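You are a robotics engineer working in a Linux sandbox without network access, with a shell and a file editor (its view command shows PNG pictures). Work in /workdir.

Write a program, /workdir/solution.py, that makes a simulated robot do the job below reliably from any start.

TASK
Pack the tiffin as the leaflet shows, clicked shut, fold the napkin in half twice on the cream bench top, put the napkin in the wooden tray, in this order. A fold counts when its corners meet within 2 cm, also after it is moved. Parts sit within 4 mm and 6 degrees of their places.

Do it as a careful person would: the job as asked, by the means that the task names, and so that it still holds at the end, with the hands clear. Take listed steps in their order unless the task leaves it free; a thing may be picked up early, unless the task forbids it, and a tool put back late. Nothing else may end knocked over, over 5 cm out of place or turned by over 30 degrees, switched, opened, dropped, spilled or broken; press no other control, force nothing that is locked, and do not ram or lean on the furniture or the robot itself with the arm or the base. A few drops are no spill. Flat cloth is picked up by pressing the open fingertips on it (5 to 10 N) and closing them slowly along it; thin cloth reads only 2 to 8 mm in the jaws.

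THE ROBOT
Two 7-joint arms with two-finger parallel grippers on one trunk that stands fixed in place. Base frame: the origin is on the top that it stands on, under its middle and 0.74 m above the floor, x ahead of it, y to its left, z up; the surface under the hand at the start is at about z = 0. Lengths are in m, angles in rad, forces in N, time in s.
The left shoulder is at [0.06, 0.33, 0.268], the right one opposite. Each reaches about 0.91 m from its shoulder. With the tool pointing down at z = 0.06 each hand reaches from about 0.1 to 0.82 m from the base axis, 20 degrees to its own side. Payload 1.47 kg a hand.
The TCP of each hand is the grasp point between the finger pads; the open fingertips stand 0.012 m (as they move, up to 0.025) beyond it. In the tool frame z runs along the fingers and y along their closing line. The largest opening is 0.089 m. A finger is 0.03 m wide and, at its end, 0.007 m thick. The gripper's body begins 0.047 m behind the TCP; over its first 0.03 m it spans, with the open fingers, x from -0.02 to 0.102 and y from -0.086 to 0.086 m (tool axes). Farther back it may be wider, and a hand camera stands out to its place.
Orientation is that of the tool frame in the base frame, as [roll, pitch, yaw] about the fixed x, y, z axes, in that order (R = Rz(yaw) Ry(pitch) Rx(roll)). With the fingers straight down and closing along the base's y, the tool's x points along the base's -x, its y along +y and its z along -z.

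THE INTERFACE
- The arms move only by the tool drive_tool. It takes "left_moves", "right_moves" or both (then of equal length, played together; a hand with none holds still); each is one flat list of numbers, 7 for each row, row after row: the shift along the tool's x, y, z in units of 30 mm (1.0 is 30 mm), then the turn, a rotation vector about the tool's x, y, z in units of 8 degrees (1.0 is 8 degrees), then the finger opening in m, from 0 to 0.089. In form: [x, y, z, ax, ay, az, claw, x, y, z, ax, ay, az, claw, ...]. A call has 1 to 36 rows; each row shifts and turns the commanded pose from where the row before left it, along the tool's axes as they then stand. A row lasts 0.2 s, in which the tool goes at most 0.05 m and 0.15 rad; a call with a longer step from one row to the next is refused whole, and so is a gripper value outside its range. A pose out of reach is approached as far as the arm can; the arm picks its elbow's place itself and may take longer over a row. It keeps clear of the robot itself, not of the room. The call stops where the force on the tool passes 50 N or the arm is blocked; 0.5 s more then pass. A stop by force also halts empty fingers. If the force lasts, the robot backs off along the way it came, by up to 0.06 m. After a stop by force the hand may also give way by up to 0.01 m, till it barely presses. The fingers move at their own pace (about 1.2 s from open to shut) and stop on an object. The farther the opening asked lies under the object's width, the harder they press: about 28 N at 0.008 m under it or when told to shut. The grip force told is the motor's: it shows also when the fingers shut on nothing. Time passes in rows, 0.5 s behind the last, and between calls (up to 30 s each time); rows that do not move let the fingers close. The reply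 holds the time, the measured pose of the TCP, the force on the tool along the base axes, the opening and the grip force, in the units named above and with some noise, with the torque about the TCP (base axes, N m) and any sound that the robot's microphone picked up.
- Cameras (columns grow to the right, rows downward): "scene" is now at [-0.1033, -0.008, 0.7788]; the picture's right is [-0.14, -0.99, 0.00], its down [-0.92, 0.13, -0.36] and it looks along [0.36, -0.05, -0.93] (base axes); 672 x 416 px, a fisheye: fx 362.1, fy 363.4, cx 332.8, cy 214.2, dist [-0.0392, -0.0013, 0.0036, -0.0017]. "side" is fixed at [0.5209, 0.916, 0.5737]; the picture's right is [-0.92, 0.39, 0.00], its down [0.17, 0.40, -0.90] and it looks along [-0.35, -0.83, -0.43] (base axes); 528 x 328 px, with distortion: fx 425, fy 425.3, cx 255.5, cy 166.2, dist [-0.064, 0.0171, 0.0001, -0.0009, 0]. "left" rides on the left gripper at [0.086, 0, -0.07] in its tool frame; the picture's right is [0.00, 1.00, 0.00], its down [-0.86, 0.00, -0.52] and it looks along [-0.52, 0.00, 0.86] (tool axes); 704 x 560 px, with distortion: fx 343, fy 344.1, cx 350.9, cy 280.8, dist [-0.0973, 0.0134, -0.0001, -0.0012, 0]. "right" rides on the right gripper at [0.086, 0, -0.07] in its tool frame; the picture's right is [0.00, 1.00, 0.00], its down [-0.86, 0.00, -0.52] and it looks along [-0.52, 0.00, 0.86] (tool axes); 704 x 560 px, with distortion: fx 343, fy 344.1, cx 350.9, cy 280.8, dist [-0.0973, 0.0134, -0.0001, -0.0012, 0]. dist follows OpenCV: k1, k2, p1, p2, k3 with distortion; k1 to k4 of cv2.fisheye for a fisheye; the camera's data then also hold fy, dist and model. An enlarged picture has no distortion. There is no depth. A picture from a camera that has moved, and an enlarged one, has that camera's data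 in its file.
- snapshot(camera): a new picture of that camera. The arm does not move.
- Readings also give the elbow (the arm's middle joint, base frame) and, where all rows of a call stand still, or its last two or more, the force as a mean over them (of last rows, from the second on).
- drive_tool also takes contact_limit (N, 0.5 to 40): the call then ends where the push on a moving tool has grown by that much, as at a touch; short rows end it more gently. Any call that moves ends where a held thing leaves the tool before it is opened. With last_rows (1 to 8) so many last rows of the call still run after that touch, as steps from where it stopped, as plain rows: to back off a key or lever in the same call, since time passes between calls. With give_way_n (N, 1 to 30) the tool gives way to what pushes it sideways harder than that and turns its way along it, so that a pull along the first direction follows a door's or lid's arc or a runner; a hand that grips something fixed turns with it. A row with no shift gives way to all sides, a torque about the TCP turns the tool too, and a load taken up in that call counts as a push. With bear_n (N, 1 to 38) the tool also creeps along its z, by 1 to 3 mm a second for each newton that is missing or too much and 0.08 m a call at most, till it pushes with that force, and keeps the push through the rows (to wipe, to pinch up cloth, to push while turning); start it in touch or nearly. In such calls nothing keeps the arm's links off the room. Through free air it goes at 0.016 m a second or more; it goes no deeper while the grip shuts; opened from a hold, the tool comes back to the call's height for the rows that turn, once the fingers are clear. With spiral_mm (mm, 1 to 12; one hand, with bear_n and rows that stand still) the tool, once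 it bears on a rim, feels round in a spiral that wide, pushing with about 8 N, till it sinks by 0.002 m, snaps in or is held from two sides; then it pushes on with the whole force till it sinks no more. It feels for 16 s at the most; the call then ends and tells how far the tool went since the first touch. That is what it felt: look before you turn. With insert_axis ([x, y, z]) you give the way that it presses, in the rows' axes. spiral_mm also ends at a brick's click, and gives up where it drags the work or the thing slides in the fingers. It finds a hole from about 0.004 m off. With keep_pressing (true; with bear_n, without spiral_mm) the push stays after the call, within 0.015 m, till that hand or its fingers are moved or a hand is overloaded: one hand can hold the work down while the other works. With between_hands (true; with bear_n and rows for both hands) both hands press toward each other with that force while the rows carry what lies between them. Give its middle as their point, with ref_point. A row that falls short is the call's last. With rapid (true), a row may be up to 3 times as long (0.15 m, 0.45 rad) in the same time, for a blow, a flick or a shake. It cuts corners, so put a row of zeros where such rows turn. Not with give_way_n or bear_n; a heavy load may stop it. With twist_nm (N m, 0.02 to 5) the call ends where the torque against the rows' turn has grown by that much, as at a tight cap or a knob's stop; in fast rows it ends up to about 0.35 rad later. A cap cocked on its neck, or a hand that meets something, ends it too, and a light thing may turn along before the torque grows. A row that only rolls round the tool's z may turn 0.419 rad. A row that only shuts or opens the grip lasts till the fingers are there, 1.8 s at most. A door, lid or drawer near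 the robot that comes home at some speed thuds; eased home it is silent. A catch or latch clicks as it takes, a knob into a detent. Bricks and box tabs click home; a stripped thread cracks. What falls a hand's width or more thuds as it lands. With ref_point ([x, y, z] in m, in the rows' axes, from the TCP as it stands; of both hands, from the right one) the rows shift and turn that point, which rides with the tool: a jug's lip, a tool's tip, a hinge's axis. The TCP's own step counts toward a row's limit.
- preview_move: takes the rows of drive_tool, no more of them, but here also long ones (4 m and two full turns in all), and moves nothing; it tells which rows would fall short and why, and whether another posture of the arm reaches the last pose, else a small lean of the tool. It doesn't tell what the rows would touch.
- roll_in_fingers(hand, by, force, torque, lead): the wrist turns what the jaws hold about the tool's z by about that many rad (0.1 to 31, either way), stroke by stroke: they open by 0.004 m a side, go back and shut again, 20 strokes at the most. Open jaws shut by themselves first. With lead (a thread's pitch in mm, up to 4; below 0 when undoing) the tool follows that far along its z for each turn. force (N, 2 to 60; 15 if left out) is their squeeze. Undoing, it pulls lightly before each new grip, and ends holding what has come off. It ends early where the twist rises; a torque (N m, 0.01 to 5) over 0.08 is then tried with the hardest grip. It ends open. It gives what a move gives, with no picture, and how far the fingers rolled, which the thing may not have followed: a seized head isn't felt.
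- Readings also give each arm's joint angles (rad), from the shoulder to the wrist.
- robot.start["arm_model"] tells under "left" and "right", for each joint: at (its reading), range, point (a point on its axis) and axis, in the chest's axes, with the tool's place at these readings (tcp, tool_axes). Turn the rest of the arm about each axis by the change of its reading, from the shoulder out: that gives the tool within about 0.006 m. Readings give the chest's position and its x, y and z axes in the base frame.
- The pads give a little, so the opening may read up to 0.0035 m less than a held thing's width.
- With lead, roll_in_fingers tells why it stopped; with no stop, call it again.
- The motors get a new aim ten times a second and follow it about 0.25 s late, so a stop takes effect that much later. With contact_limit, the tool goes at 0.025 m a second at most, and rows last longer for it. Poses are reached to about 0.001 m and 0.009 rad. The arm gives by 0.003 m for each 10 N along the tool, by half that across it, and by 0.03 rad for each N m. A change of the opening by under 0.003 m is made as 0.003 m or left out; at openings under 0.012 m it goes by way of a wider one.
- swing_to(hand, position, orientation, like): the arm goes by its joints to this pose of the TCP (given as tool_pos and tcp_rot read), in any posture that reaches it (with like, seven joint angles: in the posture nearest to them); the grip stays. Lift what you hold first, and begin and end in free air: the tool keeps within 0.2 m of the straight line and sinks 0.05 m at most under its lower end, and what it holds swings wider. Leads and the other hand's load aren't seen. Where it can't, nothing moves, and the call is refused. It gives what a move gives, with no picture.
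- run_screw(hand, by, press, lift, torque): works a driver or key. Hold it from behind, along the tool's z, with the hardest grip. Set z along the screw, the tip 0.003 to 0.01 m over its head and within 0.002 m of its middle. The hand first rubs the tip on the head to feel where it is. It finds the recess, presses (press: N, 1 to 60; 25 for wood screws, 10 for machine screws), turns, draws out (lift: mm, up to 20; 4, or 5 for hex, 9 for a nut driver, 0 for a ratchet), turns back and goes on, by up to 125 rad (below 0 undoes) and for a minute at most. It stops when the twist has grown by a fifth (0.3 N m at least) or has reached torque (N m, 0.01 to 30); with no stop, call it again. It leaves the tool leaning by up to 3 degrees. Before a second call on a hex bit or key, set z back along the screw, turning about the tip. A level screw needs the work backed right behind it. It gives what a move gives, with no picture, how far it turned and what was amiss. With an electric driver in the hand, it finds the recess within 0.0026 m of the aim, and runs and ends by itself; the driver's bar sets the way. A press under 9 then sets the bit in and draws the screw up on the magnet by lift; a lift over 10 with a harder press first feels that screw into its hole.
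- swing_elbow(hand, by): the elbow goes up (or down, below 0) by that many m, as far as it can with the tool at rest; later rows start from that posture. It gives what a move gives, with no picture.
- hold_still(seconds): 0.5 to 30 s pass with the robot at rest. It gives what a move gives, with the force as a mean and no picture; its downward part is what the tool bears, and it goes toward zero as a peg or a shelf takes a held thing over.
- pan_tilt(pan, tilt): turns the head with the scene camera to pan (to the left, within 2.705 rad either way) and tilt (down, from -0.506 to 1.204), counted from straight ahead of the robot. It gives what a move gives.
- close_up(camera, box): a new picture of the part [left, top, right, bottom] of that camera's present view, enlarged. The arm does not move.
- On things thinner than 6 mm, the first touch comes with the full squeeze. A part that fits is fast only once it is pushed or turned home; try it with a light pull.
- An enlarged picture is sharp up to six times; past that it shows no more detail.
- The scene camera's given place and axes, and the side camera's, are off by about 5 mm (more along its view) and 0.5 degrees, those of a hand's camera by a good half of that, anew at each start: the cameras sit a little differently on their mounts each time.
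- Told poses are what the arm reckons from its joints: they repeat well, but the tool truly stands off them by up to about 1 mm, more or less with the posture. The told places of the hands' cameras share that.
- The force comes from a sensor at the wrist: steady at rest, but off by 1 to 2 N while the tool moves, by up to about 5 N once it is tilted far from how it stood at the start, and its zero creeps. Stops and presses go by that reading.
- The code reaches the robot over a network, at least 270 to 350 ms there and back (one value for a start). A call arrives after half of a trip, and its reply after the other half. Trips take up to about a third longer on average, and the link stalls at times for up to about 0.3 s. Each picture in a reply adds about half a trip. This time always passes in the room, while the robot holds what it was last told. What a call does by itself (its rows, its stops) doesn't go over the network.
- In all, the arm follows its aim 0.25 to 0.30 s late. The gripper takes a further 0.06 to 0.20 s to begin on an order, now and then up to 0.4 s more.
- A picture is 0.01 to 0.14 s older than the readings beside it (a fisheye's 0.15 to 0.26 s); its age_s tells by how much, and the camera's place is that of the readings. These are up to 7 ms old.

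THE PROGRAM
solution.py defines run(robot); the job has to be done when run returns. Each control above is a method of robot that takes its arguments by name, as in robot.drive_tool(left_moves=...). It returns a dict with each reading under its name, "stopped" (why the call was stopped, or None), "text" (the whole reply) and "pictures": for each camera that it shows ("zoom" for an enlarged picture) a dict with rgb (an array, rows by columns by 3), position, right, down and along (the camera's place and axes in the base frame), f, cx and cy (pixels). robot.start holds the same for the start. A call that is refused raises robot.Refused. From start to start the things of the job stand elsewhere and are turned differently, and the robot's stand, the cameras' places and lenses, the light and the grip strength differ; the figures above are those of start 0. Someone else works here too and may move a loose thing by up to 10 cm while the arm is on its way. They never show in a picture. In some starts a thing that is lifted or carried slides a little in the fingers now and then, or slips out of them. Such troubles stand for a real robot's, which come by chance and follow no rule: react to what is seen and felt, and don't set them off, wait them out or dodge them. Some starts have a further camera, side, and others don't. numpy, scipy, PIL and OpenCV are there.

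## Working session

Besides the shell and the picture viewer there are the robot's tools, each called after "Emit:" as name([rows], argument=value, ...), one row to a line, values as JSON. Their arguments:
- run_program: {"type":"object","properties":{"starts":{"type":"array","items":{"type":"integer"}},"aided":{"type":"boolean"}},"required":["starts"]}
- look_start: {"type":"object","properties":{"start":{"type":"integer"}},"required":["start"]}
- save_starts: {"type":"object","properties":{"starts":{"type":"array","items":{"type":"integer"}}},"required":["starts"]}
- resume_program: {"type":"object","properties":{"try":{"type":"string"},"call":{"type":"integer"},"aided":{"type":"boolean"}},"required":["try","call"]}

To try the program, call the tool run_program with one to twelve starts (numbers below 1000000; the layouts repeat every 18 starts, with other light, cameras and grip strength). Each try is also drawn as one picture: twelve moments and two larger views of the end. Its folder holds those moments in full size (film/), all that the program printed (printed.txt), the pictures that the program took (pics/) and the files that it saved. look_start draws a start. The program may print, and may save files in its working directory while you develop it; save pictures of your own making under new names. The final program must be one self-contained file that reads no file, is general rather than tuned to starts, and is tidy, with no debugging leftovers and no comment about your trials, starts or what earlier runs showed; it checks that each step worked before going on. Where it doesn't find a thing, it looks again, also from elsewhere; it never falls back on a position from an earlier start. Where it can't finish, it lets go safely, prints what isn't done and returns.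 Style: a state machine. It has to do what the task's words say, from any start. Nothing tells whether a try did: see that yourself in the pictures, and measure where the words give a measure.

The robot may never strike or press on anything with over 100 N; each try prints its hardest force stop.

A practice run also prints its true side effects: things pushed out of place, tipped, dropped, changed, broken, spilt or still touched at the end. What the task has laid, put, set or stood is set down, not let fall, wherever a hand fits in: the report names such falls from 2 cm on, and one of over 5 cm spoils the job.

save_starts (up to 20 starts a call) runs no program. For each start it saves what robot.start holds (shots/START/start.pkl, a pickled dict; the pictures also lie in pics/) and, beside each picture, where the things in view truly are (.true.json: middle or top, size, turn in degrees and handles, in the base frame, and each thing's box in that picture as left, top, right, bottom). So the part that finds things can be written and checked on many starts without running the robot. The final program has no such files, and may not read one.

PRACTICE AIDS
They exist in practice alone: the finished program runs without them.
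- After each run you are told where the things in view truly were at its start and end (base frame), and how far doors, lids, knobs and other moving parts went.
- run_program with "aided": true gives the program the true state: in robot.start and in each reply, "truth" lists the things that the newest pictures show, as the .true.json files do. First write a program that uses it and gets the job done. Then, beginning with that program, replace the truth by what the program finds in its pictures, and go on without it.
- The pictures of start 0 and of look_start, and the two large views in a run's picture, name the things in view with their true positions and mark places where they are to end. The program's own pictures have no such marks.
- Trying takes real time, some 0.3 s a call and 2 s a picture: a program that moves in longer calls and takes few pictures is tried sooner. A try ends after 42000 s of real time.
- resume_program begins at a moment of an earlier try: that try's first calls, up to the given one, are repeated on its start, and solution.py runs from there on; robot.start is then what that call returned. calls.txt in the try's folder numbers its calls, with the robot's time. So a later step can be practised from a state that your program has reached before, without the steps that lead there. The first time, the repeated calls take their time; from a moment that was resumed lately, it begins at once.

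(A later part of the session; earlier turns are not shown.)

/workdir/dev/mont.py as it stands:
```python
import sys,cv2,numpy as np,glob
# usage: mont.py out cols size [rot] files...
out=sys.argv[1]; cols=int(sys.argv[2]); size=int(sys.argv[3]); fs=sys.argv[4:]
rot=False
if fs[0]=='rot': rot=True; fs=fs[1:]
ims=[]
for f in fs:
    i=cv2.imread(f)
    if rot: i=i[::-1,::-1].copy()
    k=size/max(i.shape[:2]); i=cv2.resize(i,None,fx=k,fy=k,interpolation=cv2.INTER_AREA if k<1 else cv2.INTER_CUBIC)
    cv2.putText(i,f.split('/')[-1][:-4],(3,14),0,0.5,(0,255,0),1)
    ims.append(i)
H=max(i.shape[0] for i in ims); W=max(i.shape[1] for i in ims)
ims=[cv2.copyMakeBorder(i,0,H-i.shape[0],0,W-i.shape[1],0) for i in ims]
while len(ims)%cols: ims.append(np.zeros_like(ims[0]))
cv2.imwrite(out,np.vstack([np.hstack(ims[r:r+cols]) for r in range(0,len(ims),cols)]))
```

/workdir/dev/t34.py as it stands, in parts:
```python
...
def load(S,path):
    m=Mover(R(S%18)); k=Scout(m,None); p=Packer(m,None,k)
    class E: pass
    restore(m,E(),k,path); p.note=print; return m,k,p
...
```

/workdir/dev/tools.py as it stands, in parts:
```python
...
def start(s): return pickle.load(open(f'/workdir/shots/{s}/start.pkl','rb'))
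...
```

Emit:
run_program(starts=[58,63,64,67,68,72,73,74,78,80,83,88], aided=true)

```text
start 58: the program ran to its end; ended at 1040 s after 527 calls; force stops 0; side effects: none; picture: runs/127_start58/film.png
truly, at the start (base frame, m): tiffin carrier middle [0.328, 0.012, 0.077], turned 55.0 degrees; yellow tin middle [0.467, 0.335, 0.029], turned -90.0 degrees; green tin middle [0.467, 0.215, 0.029], turned -90.0 degrees; red tin middle [0.35, 0.335, 0.029], turned -90.0 degrees; pickle pot middle [0.26, 0.372, 0.022], turned -90.0 degrees; steel cover middle [0.35, 0.215, 0.022], turned -90.0 degrees; tiffin spoon middle [0.209, 0.37, 0.066], turned -90.0 degrees; salt pot middle [0.26, 0.308, 0.027], turned -90.0 degrees; pickle lid middle [0.26, 0.245, 0.016], turned 90.0 degrees; carrying handle middle [0.113, 0.197, 0.007], turned -28.0 degrees; salt lid middle [0.26, 0.177, 0.016], turned 90.0 degrees; napkin middle [0.356, -0.179, 0.015], its own corners [[0.338, -0.231, 0.001], [0.256, -0.178, 0.03], [0.315, -0.034, 0.006], [0.497, -0.199, 0.0]], 40% lying open; cream bench top top [0.332, -0.075, 0.0], turned 90.0 degrees; napkin tray top [0.312, -0.454, 0.005], turned -92.0 degrees; yellow chopping board middle [0.352, 0.275, 0.023], turned -90.0 degrees; leaflet middle [0.592, -0.15, 0.133], turned -95.0 degrees
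truly, at the end (base frame, m): tiffin carrier middle [0.414, 0.337, 0.086], turned 180.0 degrees; yellow tin middle [0.425, 0.317, 0.034], turned 54.0 degrees; green tin middle [0.424, 0.316, 0.07], turned 44.0 degrees; red tin middle [0.425, 0.317, 0.106], turned 44.0 degrees; pickle pot middle [0.424, 0.316, 0.103], turned 45.0 degrees; steel cover middle [0.426, 0.316, 0.135], turned 45.0 degrees; tiffin spoon middle [0.369, 0.385, 0.007], turned -18.0 degrees; salt pot middle [0.425, 0.394, 0.031], turned 31.0 degrees; pickle lid middle [0.424, 0.316, 0.112], turned 180.0 degrees; carrying handle middle [0.425, 0.315, 0.173], turned -180.0 degrees; salt lid middle [0.425, 0.394, 0.046], turned 166.0 degrees; napkin middle [0.356, -0.179, 0.014], its own corners [[0.338, -0.231, 0.001], [0.256, -0.178, 0.03], [0.313, -0.035, 0.001], [0.497, -0.199, 0.0]], 40% lying open; cream bench top top [0.332, -0.075, 0.0], turned 90.0 degrees; napkin tray top [0.312, -0.454, 0.005], turned -92.0 degrees
pack: the spoon does not sit in its place
pack: the spoon is not to be seen
pack: the spoon is not to be seen
pack: the spoon is not to be seen
pack: the spoon is not to be seen
pack: the spoon is not to be seen
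pack: the spoon is not to be seen
Not done: packing the tiffin, folding the napkin, putting the napkin in the tray

start 63: the program ran to its end; ended at 648 s after 350 calls; force stops 0; side effects: tiffin bar on the floor; picture: runs/127_start63/film.png
truly, at the start (base frame, m): tiffin carrier middle [0.364, 0.214, 0.077], turned -26.0 degrees; yellow tin middle [0.469, 0.535, 0.029], turned -92.0 degrees; green tin middle [0.466, 0.415, 0.029], turned -92.0 degrees; red tin middle [0.341, 0.537, 0.029], turned 170.0 degrees; pickle pot middle [0.264, 0.578, 0.022], turned -92.0 degrees; steel cover middle [0.347, 0.408, 0.022], turned -96.0 degrees; tiffin spoon middle [0.213, 0.578, 0.066], turned -92.0 degrees; salt pot middle [0.262, 0.514, 0.027], turned -92.0 degrees; pickle lid middle [0.249, 0.455, 0.016], turned -157.0 degrees; carrying handle middle [0.094, 0.494, 0.007], turned -125.0 degrees; salt lid middle [0.257, 0.383, 0.016], turned 88.0 degrees; napkin middle [0.355, 0.021, 0.014], its own corners [[0.338, -0.031, 0.001], [0.256, 0.022, 0.03], [0.311, 0.161, 0.015], [0.498, 0.0, 0.0]], 40% lying open; cream bench top top [0.332, 0.125, 0.0], turned 90.0 degrees; napkin tray top [0.308, -0.254, 0.005], turned -102.0 degrees; leaflet middle [0.586, 0.005, 0.133], turned -89.0 degrees; red tape gun middle [0.241, 0.939, 0.029], turned 10.0 degrees
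truly, at the end (base frame, m): tiffin carrier middle [0.345, 0.232, 0.077], turned -38.0 degrees; yellow tin middle [0.351, 0.257, 0.025], turned -97.0 degrees; green tin middle [0.351, 0.259, 0.061], turned -98.0 degrees; red tin middle [0.351, 0.258, 0.097], turned -179.0 degrees; pickle pot middle [0.35, 0.256, 0.094], turned -82.0 degrees; steel cover middle [0.35, 0.256, 0.126], turned -89.0 degrees; tiffin spoon middle [0.213, 0.578, 0.066], turned -92.0 degrees; salt pot middle [0.302, 0.194, 0.022], turned -115.0 degrees; pickle lid middle [0.35, 0.256, 0.103], turned 163.0 degrees; carrying handle middle [-0.724, 1.073, -0.719], turned 29.0 degrees; salt lid middle [0.302, 0.194, 0.037], turned 20.0 degrees; napkin middle [0.355, 0.021, 0.014], its own corners [[0.338, -0.031, 0.001], [0.256, 0.022, 0.03], [0.31, 0.164, 0.001], [0.498, 0.0, 0.0]], 40% lying open; cream bench top top [0.332, 0.125, 0.0], turned 90.0 degrees; napkin tray top [0.308, -0.254, 0.005], turned -102.0 degrees
pack: the salt pot is no longer where it was
pack: it slipped out of the fingers
pack: the hands find no way to move the handle
pack: the hands find no way to move the handle
pack: the hands find no way to move the handle
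pack: the hands find no way to move the handle
pack: the hands find no way to move the handle
pack: the hands find no way to move the handle
Not done: packing the tiffin, folding the napkin, putting the napkin in the tray

start 64: the program ran to its end; ended at 2148 s after 832 calls; force stops 1, the hardest at 71 N; side effects: none; picture: runs/127_start64/film.png
truly, at the start (base frame, m): tiffin carrier middle [0.357, 0.014, 0.077], turned -10.0 degrees; yellow tin middle [0.46, 0.382, 0.029], turned 92.0 degrees; green tin middle [0.449, 0.24, 0.029], turned 91.0 degrees; red tin middle [0.348, 0.334, 0.029], turned -89.0 degrees; pickle pot middle [0.258, 0.37, 0.022], turned -89.0 degrees; steel cover middle [0.349, 0.214, 0.022], turned -89.0 degrees; tiffin spoon middle [0.207, 0.368, 0.066], turned -89.0 degrees; salt pot middle [0.258, 0.306, 0.027], turned -89.0 degrees; pickle lid middle [0.259, 0.243, 0.016], turned 91.0 degrees; carrying handle middle [0.129, 0.197, 0.007], turned 31.0 degrees; salt lid middle [0.217, 0.157, 0.016], turned -63.0 degrees; napkin middle [0.356, -0.18, 0.014], its own corners [[0.338, -0.231, 0.001], [0.256, -0.178, 0.03], [0.312, -0.037, 0.012], [0.507, -0.213, 0.0]], 41% lying open; cream bench top top [0.332, -0.075, 0.0], turned 90.0 degrees; napkin tray top [0.308, -0.428, 0.005], turned -84.0 degrees; leaflet middle [0.599, -0.186, 0.133], turned -89.0 degrees; yellow chopping board middle [0.351, 0.274, 0.023], turned -89.0 degrees
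truly, at the end (base frame, m): tiffin carrier middle [0.409, 0.336, 0.086], turned 180.0 degrees; yellow tin middle [0.419, 0.314, 0.034], turned -56.0 degrees; green tin middle [0.419, 0.314, 0.07], turned -58.0 degrees; red tin middle [0.42, 0.313, 0.106], turned 120.0 degrees; pickle pot middle [0.419, 0.313, 0.102], turned 120.0 degrees; steel cover middle [0.42, 0.315, 0.135], turned 121.0 degrees; tiffin spoon middle [0.351, 0.313, 0.066], turned -90.0 degrees; salt pot middle [0.419, 0.392, 0.031], turned 45.0 degrees; pickle lid middle [0.419, 0.313, 0.112], turned -104.0 degrees; carrying handle middle [0.42, 0.314, 0.173], turned -179.0 degrees; salt lid middle [0.419, 0.392, 0.046], turned 147.0 degrees; napkin middle [0.255, -0.066, 0.007], its own corners [[0.071, -0.062, 0.007], [0.33, 0.094, 0.002], [0.431, -0.09, 0.001], [0.161, -0.029, 0.001]], 55% lying open; cream bench top top [0.332, -0.075, 0.0], turned 90.0 degrees; napkin tray top [0.308, -0.429, 0.005], turned -84.0 degrees
pack: the fingers met something on the way to the handle
stow: there is no way to the tray
stow: a move fell short (stopped in row 6 (right hand): the force on the tool passed its limit at 71 N (the readings are from after the stop); the commanded pose is now the measured one)
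check_tray: the corners of the second fold do not meet
check_first_fold: the corners of the first fold do not meet
first_fold: the napkin no longer lies as it did
first_fold: the napkin no longer lies as it did
first_fold: the napkin no longer lies as it did
first_fold: the napkin does not come to lie flat
first_fold: the napkin does not come to lie flat
first_fold: the napkin does not come to lie flat
first_fold: the napkin does not come to lie flat
first_fold: the napkin does not come to lie flat
first_fold: the napkin does not come to lie flat
first_fold: the napkin does not come to lie flat
Not done: folding the napkin, putting the napkin in the tray

start 67: the program ran to its end; ended at 1147 s after 499 calls; force stops 1, the hardest at 143 N; side effects: none; picture: runs/127_start67/film.png
truly, at the start (base frame, m): tiffin carrier middle [0.367, 0.217, 0.077], turned 0.0 degrees; yellow tin middle [0.464, 0.558, 0.029], turned 98.0 degrees; green tin middle [0.467, 0.415, 0.029], turned -90.0 degrees; red tin middle [0.35, 0.535, 0.029], turned -90.0 degrees; pickle pot middle [0.26, 0.572, 0.022], turned -90.0 degrees; steel cover middle [0.35, 0.415, 0.022], turned -90.0 degrees; tiffin spoon middle [0.209, 0.57, 0.066], turned -90.0 degrees; salt pot middle [0.26, 0.508, 0.027], turned -90.0 degrees; pickle lid middle [0.26, 0.445, 0.016], turned 90.0 degrees; carrying handle middle [0.14, 0.552, 0.007], turned 66.0 degrees; salt lid middle [0.26, 0.377, 0.016], turned 90.0 degrees; napkin middle [0.355, 0.021, 0.014], its own corners [[0.338, -0.031, 0.001], [0.256, 0.022, 0.03], [0.316, 0.165, 0.001], [0.506, -0.015, 0.002]], 41% lying open; cream bench top top [0.332, 0.125, 0.0], turned 90.0 degrees; napkin tray top [0.316, -0.258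, 0.005], turned -91.0 degrees; leaflet middle [0.601, 0.049, 0.133], turned -88.0 degrees; red tape gun middle [0.241, 0.939, 0.029], turned 10.0 degrees
truly, at the end (base frame, m): tiffin carrier middle [0.408, 0.536, 0.086], turned 180.0 degrees; yellow tin middle [0.418, 0.513, 0.034], turned -54.0 degrees; green tin middle [0.417, 0.514, 0.07], turned 119.0 degrees; red tin middle [0.418, 0.514, 0.106], turned 119.0 degrees; pickle pot middle [0.418, 0.514, 0.103], turned 120.0 degrees; steel cover middle [0.42, 0.514, 0.135], turned 120.0 degrees; tiffin spoon middle [0.349, 0.516, 0.066], turned -90.0 degrees; salt pot middle [0.419, 0.592, 0.031], turned 105.0 degrees; pickle lid middle [0.418, 0.514, 0.112], turned -60.0 degrees; carrying handle middle [0.418, 0.514, 0.173], turned 180.0 degrees; salt lid middle [0.419, 0.592, 0.046], turned -135.0 degrees; napkin middle [0.236, -0.003, 0.003], its own corners [[0.171, -0.039, 0.003], [0.153, -0.043, 0.001], [0.144, -0.044, 0.001], [0.142, -0.052, 0.003]], 27% lying open; cream bench top top [0.332, 0.125, 0.0], turned 90.0 degrees; napkin tray top [0.316, -0.258, 0.005], turned -91.0 degrees
check_second_fold: the corners of the second fold do not meet
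first_fold: the hands find no room to take the napkin
first_fold: the hands find no room to take the napkin
first_fold: the hands find no room to take the napkin
first_fold: the hands find no room to take the napkin
first_fold: the hands find no room to take the napkin
first_fold: the hands find no room to take the napkin
first_fold: the hands find no room to take the napkin
Not done: folding the napkin, putting the napkin in the tray

start 68: the program ran to its end; ended at 1162 s after 561 calls; force stops 0; side effects: none; picture: runs/127_start68/film.png
truly, at the start (base frame, m): tiffin carrier middle [0.315, 0.199, 0.077], turned -96.0 degrees; yellow tin middle [0.464, 0.562, 0.029], turned 66.0 degrees; green tin middle [0.46, 0.387, 0.029], turned 166.0 degrees; red tin middle [0.35, 0.535, 0.029], turned -90.0 degrees; pickle pot middle [0.26, 0.572, 0.022], turned -90.0 degrees; steel cover middle [0.35, 0.415, 0.022], turned -90.0 degrees; tiffin spoon middle [0.209, 0.57, 0.066], turned -90.0 degrees; salt pot middle [0.26, 0.508, 0.027], turned -90.0 degrees; pickle lid middle [0.26, 0.445, 0.016], turned 90.0 degrees; carrying handle middle [0.108, 0.533, 0.007], turned -109.0 degrees; salt lid middle [0.216, 0.36, 0.016], turned 80.0 degrees; napkin middle [0.356, 0.02, 0.015], its own corners [[0.337, -0.03, 0.001], [0.256, 0.022, 0.029], [0.32, 0.128, 0.048], [0.499, 0.001, 0.0]], 39% lying open; cream bench top top [0.332, 0.125, 0.0], turned 90.0 degrees; napkin tray top [0.308, -0.24, 0.005], turned -87.0 degrees; leaflet middle [0.591, 0.025, 0.133], turned -87.0 degrees; red tape gun middle [0.241, 0.939, 0.029], turned 10.0 degrees
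truly, at the end (base frame, m): tiffin carrier middle [0.411, 0.538, 0.086], turned 179.0 degrees; yellow tin middle [0.423, 0.517, 0.034], turned -21.0 degrees; green tin middle [0.423, 0.516, 0.07], turned 90.0 degrees; red tin middle [0.423, 0.515, 0.106], turned -167.0 degrees; pickle pot middle [0.424, 0.516, 0.102], turned -166.0 degrees; steel cover middle [0.423, 0.516, 0.135], turned 179.0 degrees; tiffin spoon middle [0.353, 0.518, 0.066], turned -91.0 degrees; salt pot middle [0.424, 0.593, 0.031], turned 75.0 degrees; pickle lid middle [0.424, 0.516, 0.112], turned -1.0 degrees; carrying handle middle [0.422, 0.516, 0.173], turned 179.0 degrees; salt lid middle [0.424, 0.593, 0.046], turned -56.0 degrees; napkin middle [0.308, -0.238, 0.008], its own corners [[0.229, -0.178, 0.018], [0.236, -0.169, 0.006], [0.233, -0.167, 0.007], [0.226, -0.172, 0.014]], 26% lying open; cream bench top top [0.332, 0.125, 0.0], turned 90.0 degrees; napkin tray top [0.308, -0.24, 0.005], turned -87.0 degrees
pack: it slipped out of the fingers
Done.

start 72: the program ran to its end; ended at 1060 s after 512 calls; force stops 0; side effects: none; picture: runs/127_start72/film.png
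truly, at the start (base frame, m): tiffin carrier middle [0.337, -0.1, 0.077], turned -47.0 degrees; yellow tin middle [0.459, 0.267, 0.029], turned -85.0 degrees; green tin middle [0.467, 0.115, 0.029], turned -90.0 degrees; red tin middle [0.35, 0.235, 0.029], turned -90.0 degrees; pickle pot middle [0.26, 0.272, 0.022], turned -90.0 degrees; steel cover middle [0.35, 0.115, 0.022], turned -90.0 degrees; tiffin spoon middle [0.209, 0.27, 0.066], turned -90.0 degrees; salt pot middle [0.26, 0.208, 0.027], turned -90.0 degrees; pickle lid middle [0.26, 0.145, 0.016], turned 90.0 degrees; carrying handle middle [0.113, 0.155, 0.007], turned -118.0 degrees; salt lid middle [0.26, 0.077, 0.016], turned 90.0 degrees; napkin middle [0.356, -0.279, 0.014], its own corners [[0.338, -0.331, 0.001], [0.257, -0.278, 0.03], [0.316, -0.133, 0.001], [0.498, -0.3, 0.0]], 40% lying open; cream bench top top [0.332, -0.175, 0.0], turned 90.0 degrees; napkin tray top [0.311, -0.555, 0.005], turned -101.0 degrees; yellow chopping board middle [0.352, 0.175, 0.023], turned -90.0 degrees; leaflet middle [0.589, -0.278, 0.133], turned -95.0 degrees
truly, at the end (base frame, m): tiffin carrier middle [0.413, 0.237, 0.086], turned 180.0 degrees; yellow tin middle [0.423, 0.215, 0.034], turned 132.0 degrees; green tin middle [0.423, 0.214, 0.07], turned 166.0 degrees; red tin middle [0.422, 0.215, 0.106], turned 134.0 degrees; pickle pot middle [0.423, 0.215, 0.103], turned 135.0 degrees; steel cover middle [0.423, 0.215, 0.135], turned 135.0 degrees; tiffin spoon middle [0.354, 0.214, 0.066], turned -90.0 degrees; salt pot middle [0.423, 0.293, 0.031], turned 120.0 degrees; pickle lid middle [0.423, 0.215, 0.112], turned -45.0 degrees; carrying handle middle [0.423, 0.215, 0.173], turned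 0.0 degrees; salt lid middle [0.423, 0.293, 0.046], turned -45.0 degrees; napkin middle [0.308, -0.564, 0.008], its own corners [[0.25, -0.486, 0.018], [0.252, -0.48, 0.006], [0.251, -0.478, 0.007], [0.249, -0.477, 0.012]], 26% lying open; cream bench top top [0.332, -0.175, 0.0], turned 90.0 degrees; napkin tray top [0.311, -0.555, 0.005], turned -101.0 degrees
pack: it slipped out of the fingers
pack: it slipped out of the fingers
Done.

start 73: the program ran to its end; ended at 1085 s after 495 calls; force stops 0; side effects: none; picture: runs/127_start73/film.png
truly, at the start (base frame, m): tiffin carrier middle [0.271, 0.029, 0.077], turned -91.0 degrees; yellow tin middle [0.462, 0.327, 0.029], turned -92.0 degrees; green tin middle [0.457, 0.207, 0.029], turned -92.0 degrees; red tin middle [0.345, 0.332, 0.029], turned -92.0 degrees; pickle pot middle [0.257, 0.372, 0.022], turned -92.0 degrees; steel cover middle [0.336, 0.185, 0.022], turned 90.0 degrees; tiffin spoon middle [0.206, 0.372, 0.066], turned -92.0 degrees; salt pot middle [0.254, 0.308, 0.027], turned -92.0 degrees; pickle lid middle [0.251, 0.245, 0.016], turned 88.0 degrees; carrying handle middle [0.156, 0.197, 0.014], turned 128.0 degrees; salt lid middle [0.249, 0.177, 0.016], turned 88.0 degrees; napkin middle [0.356, -0.18, 0.014], its own corners [[0.338, -0.231, 0.001], [0.256, -0.178, 0.03], [0.315, -0.033, 0.001], [0.505, -0.216, 0.003]], 41% lying open; cream bench top top [0.332, -0.075, 0.0], turned 90.0 degrees; napkin tray top [0.317, -0.454, 0.005], turned -84.0 degrees; yellow t-shirt middle [0.63, 0.379, 0.032], its own corners (two of the hem, then the upper outer ends) [[0.551, 0.375, 0.001], [0.623, 0.383, 0.001], [0.679, 0.281, 0.001], [0.575, 0.456, 0.001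]], the middle of its top edge [0.714, 0.356, 0.005], 21% lying open; yellow chopping board middle [0.345, 0.272, 0.023], turned -92.0 degrees
truly, at the end (base frame, m): tiffin carrier middle [0.407, 0.331, 0.086], turned 177.0 degrees; yellow tin middle [0.417, 0.309, 0.034], turned 177.0 degrees; green tin middle [0.418, 0.308, 0.07], turned 176.0 degrees; red tin middle [0.417, 0.308, 0.106], turned 178.0 degrees; pickle pot middle [0.418, 0.307, 0.103], turned -154.0 degrees; steel cover middle [0.417, 0.31, 0.135], turned -2.0 degrees; tiffin spoon middle [0.348, 0.314, 0.066], turned -93.0 degrees; salt pot middle [0.42, 0.387, 0.031], turned 40.0 degrees; pickle lid middle [0.418, 0.307, 0.112], turned -5.0 degrees; carrying handle middle [0.417, 0.309, 0.173], turned -2.0 degrees; salt lid middle [0.42, 0.387, 0.046], turned -19.0 degrees; napkin middle [0.315, -0.472, 0.008], its own corners [[0.227, -0.425, 0.012], [0.23, -0.419, 0.006], [0.228, -0.415, 0.007], [0.225, -0.415, 0.009]], 26% lying open; cream bench top top [0.332, -0.075, 0.0], turned 90.0 degrees; napkin tray top [0.317, -0.454, 0.005], turned -84.0 degrees
Done.

start 74: the program ran to its end; ended at 1831 s after 719 calls; force stops 0; side effects: none; picture: runs/127_start74/film.png
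truly, at the start (base frame, m): tiffin carrier middle [0.328, 0.181, 0.077], turned -31.0 degrees; yellow tin middle [0.467, 0.535, 0.029], turned -90.0 degrees; green tin middle [0.467, 0.415, 0.029], turned -90.0 degrees; red tin middle [0.35, 0.535, 0.029], turned -90.0 degrees; pickle pot middle [0.26, 0.572, 0.022], turned -90.0 degrees; steel cover middle [0.35, 0.415, 0.022], turned -90.0 degrees; tiffin spoon middle [0.209, 0.57, 0.066], turned -90.0 degrees; salt pot middle [0.26, 0.508, 0.027], turned -90.0 degrees; pickle lid middle [0.26, 0.445, 0.016], turned 90.0 degrees; carrying handle middle [0.17, 0.498, 0.015], turned 160.0 degrees; salt lid middle [0.26, 0.377, 0.016], turned 90.0 degrees; napkin middle [0.355, 0.018, 0.015], its own corners [[0.338, -0.032, 0.001], [0.257, 0.022, 0.03], [0.318, 0.166, 0.009], [0.483, -0.007, 0.001]], 41% lying open; cream bench top top [0.332, 0.125, 0.0], turned 90.0 degrees; napkin tray top [0.319, -0.227, 0.005], turned -88.0 degrees; leaflet middle [0.598, 0.008, 0.133], turned -87.0 degrees; red tape gun middle [0.241, 0.939, 0.029], turned 10.0 degrees
truly, at the end (base frame, m): tiffin carrier middle [0.411, 0.536, 0.086], turned 180.0 degrees; yellow tin middle [0.421, 0.514, 0.034], turned 119.0 degrees; green tin middle [0.42, 0.514, 0.07], turned 90.0 degrees; red tin middle [0.421, 0.514, 0.106], turned 119.0 degrees; pickle pot middle [0.421, 0.514, 0.103], turned 120.0 degrees; steel cover middle [0.423, 0.515, 0.135], turned 120.0 degrees; tiffin spoon middle [0.353, 0.515, 0.066], turned -90.0 degrees; salt pot middle [0.422, 0.593, 0.031], turned 104.0 degrees; pickle lid middle [0.421, 0.514, 0.112], turned -60.0 degrees; carrying handle middle [0.422, 0.515, 0.173], turned -180.0 degrees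; salt lid middle [0.422, 0.593, 0.046], turned -105.0 degrees; napkin middle [0.317, 0.069, 0.003], its own corners [[0.16, 0.196, 0.001], [0.414, 0.17, 0.002], [0.468, 0.015, 0.002], [0.184, 0.014, 0.017]], 76% lying open; cream bench top top [0.332, 0.125, 0.0], turned 90.0 degrees; napkin tray top [0.319, -0.227, 0.005], turned -88.0 degrees
check_second_fold: the corners of the second fold do not meet
first_fold: the fingers closed on no cloth
first_fold: the napkin does not come to lie flat
first_fold: the napkin does not come to lie flat
first_fold: the napkin does not come to lie flat
first_fold: the napkin does not come to lie flat
first_fold: the napkin does not come to lie flat
first_fold: the napkin does not come to lie flat
first_fold: the napkin does not come to lie flat
Not done: folding the napkin, putting the napkin in the tray

start 78: the program ran to its end; ended at 1095 s after 515 calls; force stops 0; side effects: none; picture: runs/127_start78/film.png
truly, at the start (base frame, m): tiffin carrier middle [0.325, -0.078, 0.077], turned 115.0 degrees; yellow tin middle [0.459, 0.233, 0.029], turned -90.0 degrees; green tin middle [0.458, 0.113, 0.029], turned -90.0 degrees; red tin middle [0.342, 0.266, 0.029], turned 176.0 degrees; pickle pot middle [0.252, 0.271, 0.022], turned -90.0 degrees; steel cover middle [0.341, 0.114, 0.022], turned -90.0 degrees; tiffin spoon middle [0.201, 0.27, 0.066], turned -90.0 degrees; salt pot middle [0.224, 0.213, 0.027], turned 171.0 degrees; pickle lid middle [0.252, 0.144, 0.016], turned 90.0 degrees; carrying handle middle [0.146, 0.168, 0.007], turned 102.0 degrees; salt lid middle [0.251, 0.076, 0.016], turned 90.0 degrees; napkin middle [0.355, -0.281, 0.014], its own corners [[0.338, -0.331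, 0.001], [0.257, -0.277, 0.03], [0.315, -0.147, 0.022], [0.478, -0.305, 0.001]], 39% lying open; cream bench top top [0.332, -0.175, 0.0], turned 90.0 degrees; napkin tray top [0.26, -0.611, 0.005], turned -93.0 degrees; leaflet middle [0.577, -0.263, 0.133], turned -92.0 degrees; yellow chopping board middle [0.344, 0.174, 0.023], turned -90.0 degrees
truly, at the end (base frame, m): tiffin carrier middle [0.405, 0.234, 0.086], turned -180.0 degrees; yellow tin middle [0.417, 0.213, 0.034], turned -44.0 degrees; green tin middle [0.417, 0.213, 0.07], turned -29.0 degrees; red tin middle [0.417, 0.213, 0.106], turned -126.0 degrees; pickle pot middle [0.416, 0.213, 0.103], turned -46.0 degrees; steel cover middle [0.416, 0.212, 0.135], turned -31.0 degrees; tiffin spoon middle [0.346, 0.214, 0.066], turned -90.0 degrees; salt pot middle [0.417, 0.29, 0.031], turned -100.0 degrees; pickle lid middle [0.416, 0.213, 0.112], turned 149.0 degrees; carrying handle middle [0.416, 0.212, 0.173], turned 180.0 degrees; salt lid middle [0.417, 0.29, 0.046], turned 149.0 degrees; napkin middle [0.26, -0.607, 0.008], its own corners [[0.193, -0.534, 0.017], [0.193, -0.532, 0.006], [0.193, -0.527, 0.007], [0.191, -0.528, 0.014]], 26% lying open; cream bench top top [0.332, -0.175, 0.0], turned 90.0 degrees; napkin tray top [0.26, -0.611, 0.005], turned -93.0 degrees
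Done.

start 80: the program ran to its end; ended at 1172 s after 555 calls; force stops 0; side effects: none; picture: runs/127_start80/film.png
truly, at the start (base frame, m): tiffin carrier middle [0.312, 0.247, 0.077], turned 177.0 degrees; yellow tin middle [0.456, 0.579, 0.029], turned -6.0 degrees; green tin middle [0.467, 0.393, 0.029], turned -22.0 degrees; red tin middle [0.337, 0.558, 0.029], turned -2.0 degrees; pickle pot middle [0.251, 0.569, 0.022], turned -88.0 degrees; steel cover middle [0.346, 0.416, 0.022], turned -88.0 degrees; tiffin spoon middle [0.2, 0.566, 0.066], turned -88.0 degrees; salt pot middle [0.253, 0.506, 0.027], turned -88.0 degrees; pickle lid middle [0.255, 0.443, 0.016], turned 92.0 degrees; carrying handle middle [0.112, 0.441, 0.007], turned -34.0 degrees; salt lid middle [0.257, 0.375, 0.016], turned 92.0 degrees; napkin middle [0.356, 0.021, 0.014], its own corners [[0.338, -0.031, 0.001], [0.257, 0.022, 0.03], [0.315, 0.167, 0.001], [0.493, 0.004, 0.0]], 40% lying open; cream bench top top [0.332, 0.125, 0.0], turned 90.0 degrees; napkin tray top [0.315, -0.224, 0.005], turned -90.0 degrees; leaflet middle [0.579, 0.043, 0.133], turned -85.0 degrees; red tape gun middle [0.241, 0.939, 0.029], turned 10.0 degrees
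truly, at the end (base frame, m): tiffin carrier middle [0.4, 0.539, 0.086], turned -178.0 degrees; yellow tin middle [0.412, 0.517, 0.034], turned -3.0 degrees; green tin middle [0.413, 0.518, 0.07], turned -44.0 degrees; red tin middle [0.413, 0.519, 0.106], turned 2.0 degrees; pickle pot middle [0.413, 0.518, 0.102], turned -87.0 degrees; steel cover middle [0.413, 0.518, 0.135], turned -86.0 degrees; tiffin spoon middle [0.342, 0.516, 0.066], turned -88.0 degrees; salt pot middle [0.409, 0.596, 0.031], turned -86.0 degrees; pickle lid middle [0.413, 0.518, 0.112], turned 124.0 degrees; carrying handle middle [0.411, 0.517, 0.173], turned 2.0 degrees; salt lid middle [0.409, 0.596, 0.046], turned 94.0 degrees; napkin middle [0.315, -0.224, 0.008], its own corners [[0.236, -0.163, 0.02], [0.249, -0.15, 0.006], [0.247, -0.148, 0.007], [0.235, -0.153, 0.012]], 27% lying open; cream bench top top [0.332, 0.125, 0.0], turned 90.0 degrees; napkin tray top [0.315, -0.224, 0.005], turned -90.0 degrees
pack: the red tin does not sit in its place
pack: the arm cannot bring the pickle lid there
Done.

start 83: the program ran to its end; ended at 567 s after 273 calls; force stops 0; side effects: none; picture: runs/127_start83/film.png
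truly, at the start (base frame, m): tiffin carrier middle [0.324, 0.013, 0.077], turned -7.0 degrees; yellow tin middle [0.467, 0.335, 0.029], turned -90.0 degrees; green tin middle [0.467, 0.215, 0.029], turned -90.0 degrees; red tin middle [0.35, 0.335, 0.029], turned -90.0 degrees; pickle pot middle [0.268, 0.374, 0.022], turned -116.0 degrees; steel cover middle [0.35, 0.215, 0.022], turned -90.0 degrees; tiffin spoon middle [0.209, 0.37, 0.066], turned -90.0 degrees; salt pot middle [0.26, 0.308, 0.027], turned -90.0 degrees; pickle lid middle [0.26, 0.245, 0.016], turned 90.0 degrees; carrying handle middle [0.147, 0.217, 0.013], turned 21.0 degrees; salt lid middle [0.26, 0.177, 0.016], turned 90.0 degrees; napkin middle [0.357, -0.18, 0.014], its own corners [[0.338, -0.231, 0.001], [0.256, -0.178, 0.03], [0.318, -0.038, 0.02], [0.508, -0.217, 0.003]], 42% lying open; cream bench top top [0.332, -0.075, 0.0], turned 90.0 degrees; napkin tray top [0.308, -0.456, 0.005], turned -82.0 degrees; yellow chopping board middle [0.352, 0.275, 0.023], turned -90.0 degrees; leaflet middle [0.602, -0.094, 0.133], turned -87.0 degrees
truly, at the end (base frame, m): tiffin carrier middle [0.3, 0.022, 0.077], turned -22.0 degrees; yellow tin middle [0.299, 0.048, 0.025], turned -93.0 degrees; green tin middle [0.3, 0.05, 0.061], turned -93.0 degrees; red tin middle [0.3, 0.051, 0.097], turned -93.0 degrees; pickle pot middle [0.302, 0.051, 0.094], turned -108.0 degrees; steel cover middle [0.35, 0.215, 0.022], turned -90.0 degrees; tiffin spoon middle [0.209, 0.37, 0.066], turned -90.0 degrees; salt pot middle [0.269, -0.028, 0.022], turned -156.0 degrees; pickle lid middle [0.302, 0.051, 0.103], turned 84.0 degrees; carrying handle middle [0.147, 0.217, 0.013], turned 21.0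 degrees; salt lid middle [0.269, -0.028, 0.037], turned 99.0 degrees; napkin middle [0.357, -0.18, 0.014], its own corners [[0.338, -0.231, 0.001], [0.257, -0.178, 0.03], [0.315, -0.034, 0.001], [0.508, -0.217, 0.003]], 42% lying open; cream bench top top [0.332, -0.075, 0.0], turned 90.0 degrees; napkin tray top [0.308, -0.456, 0.005], turned -82.0 degrees
pack: the pickle pot is not to be seen in the red tin
pack: the pickle lid clicked, but is not seen in its place
pack: the carrier is not to be seen
pack: the carrier is not to be seen
pack: the carrier is not to be seen
pack: the carrier is not to be seen
pack: the carrier is not to be seen
Not done: packing the tiffin, folding the napkin, putting the napkin in the tray

start 88: the program ran to its end; ended at 1148 s after 549 calls; force stops 0; side effects: none; picture: runs/127_start88/film.png
truly, at the start (base frame, m): tiffin carrier middle [0.352, 0.184, 0.077], turned -24.0 degrees; yellow tin middle [0.467, 0.535, 0.029], turned -90.0 degrees; green tin middle [0.467, 0.415, 0.029], turned -90.0 degrees; red tin middle [0.35, 0.535, 0.029], turned -90.0 degrees; pickle pot middle [0.276, 0.585, 0.022], turned 1.0 degrees; steel cover middle [0.35, 0.415, 0.022], turned -90.0 degrees; tiffin spoon middle [0.209, 0.57, 0.066], turned -90.0 degrees; salt pot middle [0.26, 0.508, 0.027], turned -90.0 degrees; pickle lid middle [0.225, 0.435, 0.016], turned -177.0 degrees; carrying handle middle [0.158, 0.536, 0.012], turned 72.0 degrees; salt lid middle [0.26, 0.377, 0.016], turned 90.0 degrees; napkin middle [0.355, 0.02, 0.015], its own corners [[0.338, -0.032, 0.001], [0.256, 0.022, 0.03], [0.313, 0.16, 0.013], [0.473, 0.014, 0.001]], 39% lying open; cream bench top top [0.332, 0.125, 0.0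], turned 90.0 degrees; napkin tray top [0.32, -0.253, 0.005], turned -92.0 degrees; leaflet middle [0.578, 0.036, 0.133], turned -92.0 degrees; wooden tray middle [0.32, -0.253, 0.011], turned -92.0 degrees
truly, at the end (base frame, m): tiffin carrier middle [0.414, 0.537, 0.086], turned 180.0 degrees; yellow tin middle [0.424, 0.514, 0.034], turned 122.0 degrees; green tin middle [0.424, 0.514, 0.07], turned 104.0 degrees; red tin middle [0.424, 0.514, 0.106], turned 119.0 degrees; pickle pot middle [0.423, 0.513, 0.102], turned -150.0 degrees; steel cover middle [0.424, 0.515, 0.135], turned 119.0 degrees; tiffin spoon middle [0.355, 0.517, 0.066], turned -90.0 degrees; salt pot middle [0.425, 0.593, 0.031], turned 103.0 degrees; pickle lid middle [0.423, 0.513, 0.112], turned 31.0 degrees; carrying handle middle [0.424, 0.515, 0.173], turned -1.0 degrees; salt lid middle [0.425, 0.593, 0.046], turned -121.0 degrees; napkin middle [0.32, -0.252, 0.008], its own corners [[0.245, -0.184, 0.01], [0.254, -0.179, 0.006], [0.253, -0.175, 0.007], [0.247, -0.179, 0.006]], 26% lying open; cream bench top top [0.332, 0.125, 0.0], turned 90.0 degrees; napkin tray top [0.32, -0.253, 0.005], turned -92.0 degrees
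pack: the pickle pot is not to be seen in the red tin
pack: the handle is no longer where it was
Done.
```

```bash
cd /workdir
grep -H "STOPPED\|REFUSED" runs/127_start*/log.txt | cut -c1-330 | head -30; echo; awk '/PACKED cover/{f=1} f' runs/127_start63/log.txt | cut -c1-170 | head -40
```

```text
runs/127_start63/log.txt:REFUSED swing_to was refused: it found no way there; nothing moved [205, 904, 364] [-1.27 -0.04 -0.18  2.   -2.18 -0.09 -1.34] from [86, 499, 68] [-1.61  0.01 -0.16  2.66 -2.86 -0.68 -2.62]
runs/127_start63/log.txt:REFUSED swing_to was refused: it found no way there; nothing moved [138, 743, 154] [-1.44 -0.02 -0.17  2.33 -2.52 -0.38 -1.98] from [86, 499, 68] [-1.61  0.01 -0.16  2.66 -2.86 -0.68 -2.62]
runs/127_start63/log.txt:REFUSED swing_to was refused: it found no way there; nothing moved [205, 904, 364] [-1.27 -0.04 -0.18  2.   -2.18 -0.09 -1.34] from [138, 744, 154] [-1.48 -0.02 -0.13  2.33 -2.52 -0.38 -1.97]
runs/127_start63/log.txt:REFUSED swing_to was refused: it found no way there; nothing moved [237, 869, 825] [-0.94 -0.1  -0.2   1.34 -1.5   0.5  -0.05] from [208, 903, 366] [-1.33 -0.04 -0.12  1.99 -2.23 -0.09 -1.28]
runs/127_start63/log.txt:REFUSED swing_to was refused: it found no way there; nothing moved [251, 934, 621] [-1.13 -0.07 -0.16  1.66 -1.86  0.21 -0.67] from [208, 903, 366] [-1.33 -0.04 -0.12  1.99 -2.23 -0.09 -1.28]
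runs/127_start63/log.txt:STOPPED 324 swing_to stopped (left hand): the held thing left the tool; the commanded pose is now the measured one [([249, 933, 619], [1.0, 0.0, 0.0]), ([420, -335, 560], [0.0, -0.0, 1.0])]
runs/127_start64/log.txt:STOPPED 513 drive_tool stopped in row 6 (right hand): the force on the tool passed its limit at 71 N (the readings are from after the stop); th [([420, 440, 560], [-1.0, -2.0, 1.0]), ([272, -286, 39], [0.0, 0.0, -0.0])]
runs/127_start67/log.txt:STOPPED 2 swing_to stopped (right hand): the force on the tool passed its limit at 143 N (the readings are from after the stop); the comman [([69, 730, 390], [0.0, 0.0, 0.0]), ([399, -311, 765], [-0.0, -0.0, -0.0])]
runs/127_start68/log.txt:REFUSED swing_to was refused: it found no way there; nothing moved [420, -335, 720] [-0.46  0.1   0.62  0.41 -0.16  2.13  0.03] from [373, 38, 332] [ 0.83 -0.06  0.08  1.83 -0.11  1.28  0.95]
runs/127_start68/log.txt:REFUSED swing_to was refused: it found no way there; nothing moved [420, -335, 720] [-0.46  0.1   0.62  0.41 -0.16  2.13  0.03] from [370, 42, 332] [ 0.86 -0.06  0.07  1.83 -0.11  1.28  0.96]
runs/127_start68/log.txt:REFUSED swing_to was refused: it found no way there; nothing moved [420, -335, 720] [-0.46  0.1   0.62  0.41 -0.16  2.13  0.03] from [490, -112, 562] [ 0.63  0.02 -0.1   1.12 -0.12  1.7   0.48]
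runs/127_start68/log.txt:REFUSED swing_to was refused: it found no way there; nothing moved [420, -335, 720] [-0.46  0.1   0.62  0.41 -0.16  2.13  0.03] from [480, -220, 654] [ 0.16  0.06  0.18  0.76 -0.13  1.92  0.25]
runs/127_start68/log.txt:STOPPED 309 drive_tool stopped in row 1 (left hand): the held thing left the tool; the commanded pose is now the measured one [([99, 536, 76], [-0.0, 0.0, -1.0]), ([420, -335, 560], [0.0, -0.0, 0.0])]
runs/127_start68/log.txt:REFUSED swing_to was refused: it found no way there; nothing moved [347, 761, 191] [-0.9   0.02 -0.23  2.28 -2.14 -0.07 -0.53] from [104, 534, 169] [-1.36 -0.2  -0.3   2.49 -2.92 -0.97 -2.16]
runs/127_start68/log.txt:REFUSED swing_to was refused: it found no way there; nothing moved [451, 768, 195] [-0.52  0.25 -0.11  2.06 -1.35  0.82  1.08] from [348, 760, 190] [-1.12  0.02 -0.01  2.28 -2.15 -0.07 -0.52]
runs/127_start68/log.txt:REFUSED swing_to was refused: it found no way there; nothing moved [-303, 243, 846] [ 0.38 -1.14  0.51  0.68 -0.02  1.54 -0.06] from [181, 182, 835] [-0.   -0.83  0.25  1.22  0.08  1.48 -0.22]
runs/127_start68/log.txt:REFUSED swing_to was refused: it found no way there; nothing moved [-303, 243, 846] [ 0.38 -1.14  0.51  0.68 -0.02  1.54 -0.06] from [-61, 157, 880] [ 0.19 -0.99  0.38  0.96  0.04  1.5  -0.14]
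runs/127_start72/log.txt:STOPPED 90 drive_tool stopped in row 7 (left hand): the held thing left the tool; the commanded pose is now the measured one [([425, 82, 116], [-0.0, 0.0, 0.0]), ([420, -335, 560], [-0.0, -1.0, -0.0])]
runs/127_start74/log.txt:REFUSED swing_to was refused: it found no way there; nothing moved [420, -335, 720] [-0.46  0.1   0.62  0.41 -0.15  2.13  0.03] from [376, 35, 333] [ 0.82 -0.07  0.09  1.84 -0.11  1.28  0.94]
runs/127_start74/log.txt:REFUSED swing_to was refused: it found no way there; nothing moved [420, -335, 720] [-0.46  0.1   0.62  0.41 -0.15  2.13  0.03] from [492, -117, 564] [ 0.6   0.02 -0.08  1.11 -0.12  1.71  0.48]
runs/127_start74/log.txt:REFUSED swing_to was refused: it found no way there; nothing moved [420, -335, 720] [-0.46  0.1   0.62  0.41 -0.15  2.13  0.03] from [480, -224, 655] [ 0.12  0.07  0.21  0.74 -0.13  1.92  0.25]
runs/127_start74/log.txt:STOPPED 676 swing_to stopped (right hand): the arm was blocked; the commanded pose is now the measured one [([205, 272, 325], [0.0, -1.0, 0.0]), ([454, -359, 781], [-2.0, 0.0, -1.0])]
runs/127_start80/log.txt:REFUSED swing_to was refused: it found no way there; nothing moved [-303, 243, 845] [ 0.38 -1.14  0.51  0.68 -0.02  1.54 -0.06] from [177, 180, 835] [-0.   -0.83  0.26  1.21  0.08  1.5  -0.22]
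runs/127_start80/log.txt:REFUSED swing_to was refused: it found no way there; nothing moved [-303, 243, 845] [ 0.38 -1.14  0.51  0.68 -0.02  1.54 -0.06] from [-64, 155, 879] [ 0.18 -0.98  0.38  0.94  0.04  1.52 -0.14]
runs/127_start80/log.txt:REFUSED swing_to was refused: it found no way there; nothing moved [-310, 194, 832] [ 0.31 -1.13  0.57  0.67 -0.01  1.54 -0.07] from [58, 105, 789] [ 0.72 -0.7   0.35  1.12  0.03  1.69  0.61]
runs/127_start80/log.txt:REFUSED swing_to was refused: it found no way there; nothing moved [-310, 194, 832] [ 0.31 -1.13  0.57  0.67 -0.01  1.54 -0.07] from [-103, 175, 858] [ 0.51 -0.92  0.45  0.91  0.02  1.61  0.26]
runs/127_start88/log.txt:REFUSED swing_to was refused: it found no way there; nothing moved [-304, 252, 847] [ 0.4  -1.13  0.51  0.67 -0.02  1.54 -0.04] from [22, 153, 874] [ 0.13 -0.93  0.34  1.03  0.05  1.51 -0.15]
runs/127_start88/log.txt:REFUSED swing_to was refused: it found no way there; nothing moved [-313, 203, 831] [ 0.33 -1.14  0.57  0.68 -0.    1.54 -0.05] from [50, 107, 789] [ 0.75 -0.7   0.34  1.12  0.04  1.69  0.63]
runs/127_start88/log.txt:REFUSED swing_to was refused: it found no way there; nothing moved [-313, 203, 831] [ 0.33 -1.14  0.57  0.68 -0.    1.54 -0.05] from [-107, 180, 858] [ 0.54 -0.92  0.45  0.9   0.02  1.61  0.29]

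567 PACKED cover
567 STATE pack call 305
567 plan left 145 [-1.8 -0.  -0.1  2.6 -2.9 -0.8 -2.6]
579 confirm handle [3, -2, 1] (0.9, 1.0)
581 confirm handle [3, -2, 1] (0.87, 1.0)
589 grip 0.0795 [0.  0.9 1.7] [0.6 0.9 5.8]
591 carry False False
REFUSED swing_to was refused: it found no way there; nothing moved [205, 904, 364] [-1.27 -0.04 -0.18  2.   -2.18 -0.09 -1.34] from [86, 499, 68] [-1.61  0.01 -0.16  2.66
REFUSED swing_to was refused: it found no way there; nothing moved [138, 743, 154] [-1.44 -0.02 -0.17  2.33 -2.52 -0.38 -1.98] from [86, 499, 68] [-1.61  0.01 -0.16  2.66
REFUSED swing_to was refused: it found no way there; nothing moved [205, 904, 364] [-1.27 -0.04 -0.18  2.   -2.18 -0.09 -1.34] from [138, 744, 154] [-1.48 -0.02 -0.13  2.
REFUSED swing_to was refused: it found no way there; nothing moved [237, 869, 825] [-0.94 -0.1  -0.2   1.34 -1.5   0.5  -0.05] from [208, 903, 366] [-1.33 -0.04 -0.12  1.
REFUSED swing_to was refused: it found no way there; nothing moved [251, 934, 621] [-1.13 -0.07 -0.16  1.66 -1.86  0.21 -0.67] from [208, 903, 366] [-1.33 -0.04 -0.12  1.
STOPPED 324 swing_to stopped (left hand): the held thing left the tool; the commanded pose is now the measured one [([249, 933, 619], [1.0, 0.0, 0.0]), ([420, -335, 560],
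604 SETBACK pack it slipped out of the fingers
611 STATE pack call 328
621 refit board [0, 0, 0] 0.92
621 find handle None (0.24, 0.49)
624 find handle None (0.06, 0.7)
629 find handle None (0.12, 0.68)
633 find handle None (0.15, 0.4)
637 find handle None (0.3, 0.63)
643 find handle [1338, -516, 737] (0.5, 0.97)
643 SETBACK pack the hands find no way to move the handle
643 STATE pack call 344
643 SETBACK pack the hands find no way to move the handle
643 STATE pack call 344
643 SETBACK pack the hands find no way to move the handle
643 STATE pack call 344
643 SETBACK pack the hands find no way to move the handle
643 STATE pack call 344
643 SETBACK pack the hands find no way to move the handle
643 STATE pack call 344
643 SETBACK pack the hands find no way to move the handle
```

```bash
cd /workdir; python3 - <<'EOF'
import pickle,json,glob
import numpy as np
for n in range(18):
    s=pickle.load(open(f'shots/{n}/start.pkl','rb'))
    print(n,np.round(s['left_tool_pos'],2),np.round(s['left_joint angles'],1),'|',np.round(s['right_tool_pos'],2),np.round(s['right_joint angles'],1),list(s['pictures'])[3:])
names={}
for p in glob.glob('shots/*/pics/*.true.json'):
    for t in json.load(open(p))['things']:
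        names.setdefault(t['name'],set()).add((int(p.split('/')[1]),tuple(np.round(t.get('centre',t.get('top')),2)),tuple(np.round(t.get('size',[0]),2))))
for k,v in names.items():
    if not any(w in k for w in ('tin','pot','lid','napkin','tiffin','cover','handle','leaflet','board')): print(k,len(v),[(a,list(map(float,b)),list(map(float,c))) for a,b,c in sorted(v)[:2]])
EOF
ls runs/127_start67/pics | head -8
```

```text
0 [0.45 0.12 0.28] [ 0.5 -0.1  0.   2.   0.   1.2 -2.6] | [ 0.39 -0.25  0.28] [ 1.3 -0.7 -0.8  2.3 -0.5  1.4 -2.4] ['side']
1 [0.45 0.25 0.29] [ 1.3 -0.5 -0.9  2.1 -0.4  1.3 -2.6] | [ 0.45 -0.12  0.28] [ 0.7 -0.1 -0.2  2.  -0.   1.2 -2.6] ['side']
2 [0.07 0.73 0.33] [-1.5 -0.3 -0.   2.  -0.   1.4  1.6] | [0.39 0.06 0.36] [ 0.8  0.1  0.1  1.5 -0.   1.5 -2.3] ['side']
3 [0.07 0.73 0.27] [-1.5 -0.3 -0.   2.2 -0.   1.2  1.6] | [0.39 0.04 0.3 ] [ 0.7  0.   0.1  1.8 -0.   1.3 -2.3] ['side']
4 [0.38 0.26 0.35] [ 1.4 -0.9 -0.8  2.1 -0.6  1.7 -2.3] | [ 0.38 -0.08  0.31] [ 0.8 -0.2 -0.1  2.1 -0.   1.3 -2.5] ['side']
5 [0.07 0.73 0.3 ] [-1.5 -0.3 -0.   2.1 -0.   1.3  1.6] | [0.45 0.09 0.26] [ 0.7  0.4  0.1  1.5 -0.   1.3 -2.3] ['side']
6 [0.38 0.09 0.29] [ 0.8 -0.3 -0.2  2.1 -0.1  1.3 -2.5] | [ 0.37 -0.28  0.36] [ 1.3 -0.8 -0.7  2.1 -0.5  1.7 -2.4] ['side']
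7 [0.07 0.73 0.36] [-1.5 -0.3 -0.   1.9 -0.   1.5  1.6] | [0.39 0.07 0.36] [ 0.8  0.1  0.1  1.5 -0.   1.5 -2.3] ['side']
8 [0.07 0.73 0.31] [-1.5 -0.3 -0.   2.1 -0.   1.3  1.6] | [0.39 0.04 0.32] [ 0.8  0.1  0.1  1.7 -0.   1.4 -2.3] ['side']
9 [0.07 0.73 0.25] [-1.5 -0.2 -0.   2.2 -0.   1.2  1.6] | [0.39 0.06 0.33] [ 0.8  0.1  0.1  1.6 -0.   1.4 -2.3] ['side']
10 [0.37 0.27 0.33] [ 1.4 -0.9 -0.8  2.2 -0.6  1.7 -2.3] | [ 0.39 -0.06  0.3 ] [ 0.7 -0.2  0.   2.1  0.   1.3 -2.5] ['side']
11 [0.41 0.22 0.27] [ 1.4 -0.7 -0.9  2.3 -0.5  1.4 -2.4] | [ 0.45 -0.11  0.26] [ 0.5 -0.1 -0.   2.   0.   1.2 -2.6] ['side']
12 [0.34 0.2  0.36] [ 1.  -0.6 -0.4  2.2 -0.2  1.6 -2.4] | [ 0.37 -0.12  0.31] [ 1.  -0.4 -0.3  2.1 -0.1  1.3 -2.4] ['side']
13 [0.07 0.73 0.34] [-1.5 -0.3 -0.   2.  -0.   1.4  1.6] | [0.39 0.04 0.36] [ 0.8  0.1  0.1  1.6 -0.   1.5 -2.3] ['side']
14 [0.07 0.73 0.34] [-1.5 -0.3 -0.   2.  -0.   1.4  1.6] | [0.39 0.04 0.34] [ 0.8  0.1  0.1  1.6 -0.   1.4 -2.3] ['side']
15 [0.07 0.73 0.26] [-1.5 -0.2 -0.   2.2 -0.   1.2  1.6] | [0.46 0.07 0.25] [ 0.7  0.3  0.1  1.6 -0.   1.3 -2.3] ['side']
16 [0.07 0.73 0.3 ] [-1.5 -0.3 -0.   2.1 -0.   1.3  1.6] | [0.39 0.06 0.29] [ 0.8  0.1  0.1  1.7 -0.   1.3 -2.3] ['side']
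17 [0.07 0.73 0.36] [-1.5 -0.3 -0.   1.9 -0.   1.5  1.6] | [0.39 0.03 0.29] [ 0.7  0.   0.1  1.8 -0.   1.3 -2.3] ['side']
cream bench top 18 [(0, [0.33, -0.18, 0.0], [1.18, 0.78]), (1, [0.33, -0.08, 0.0], [1.18, 0.78])]
red tape gun 10 [(2, [0.24, 0.94, 0.03], [0.31, 0.12, 0.06]), (3, [0.24, 0.94, 0.03], [0.31, 0.12, 0.06])]
wooden tray 1 [(17, [0.26, -0.18, 0.01], [0.23, 0.23, 0.02])]
000_left.json
000_left.png
000_right.json
000_right.png
000_scene.json
000_scene.png
000_side.json
000_side.png
```

```bash
cd /workdir; python3 dev/mont.py v/a.png 3 530 runs/127_start67/pics/000_side.png runs/127_start67/pics/000_scene.png $(ls runs/127_start67/pics/0{09,10,11}_*.png) start0/pics/000_side.png
```

```text
(no output)
```

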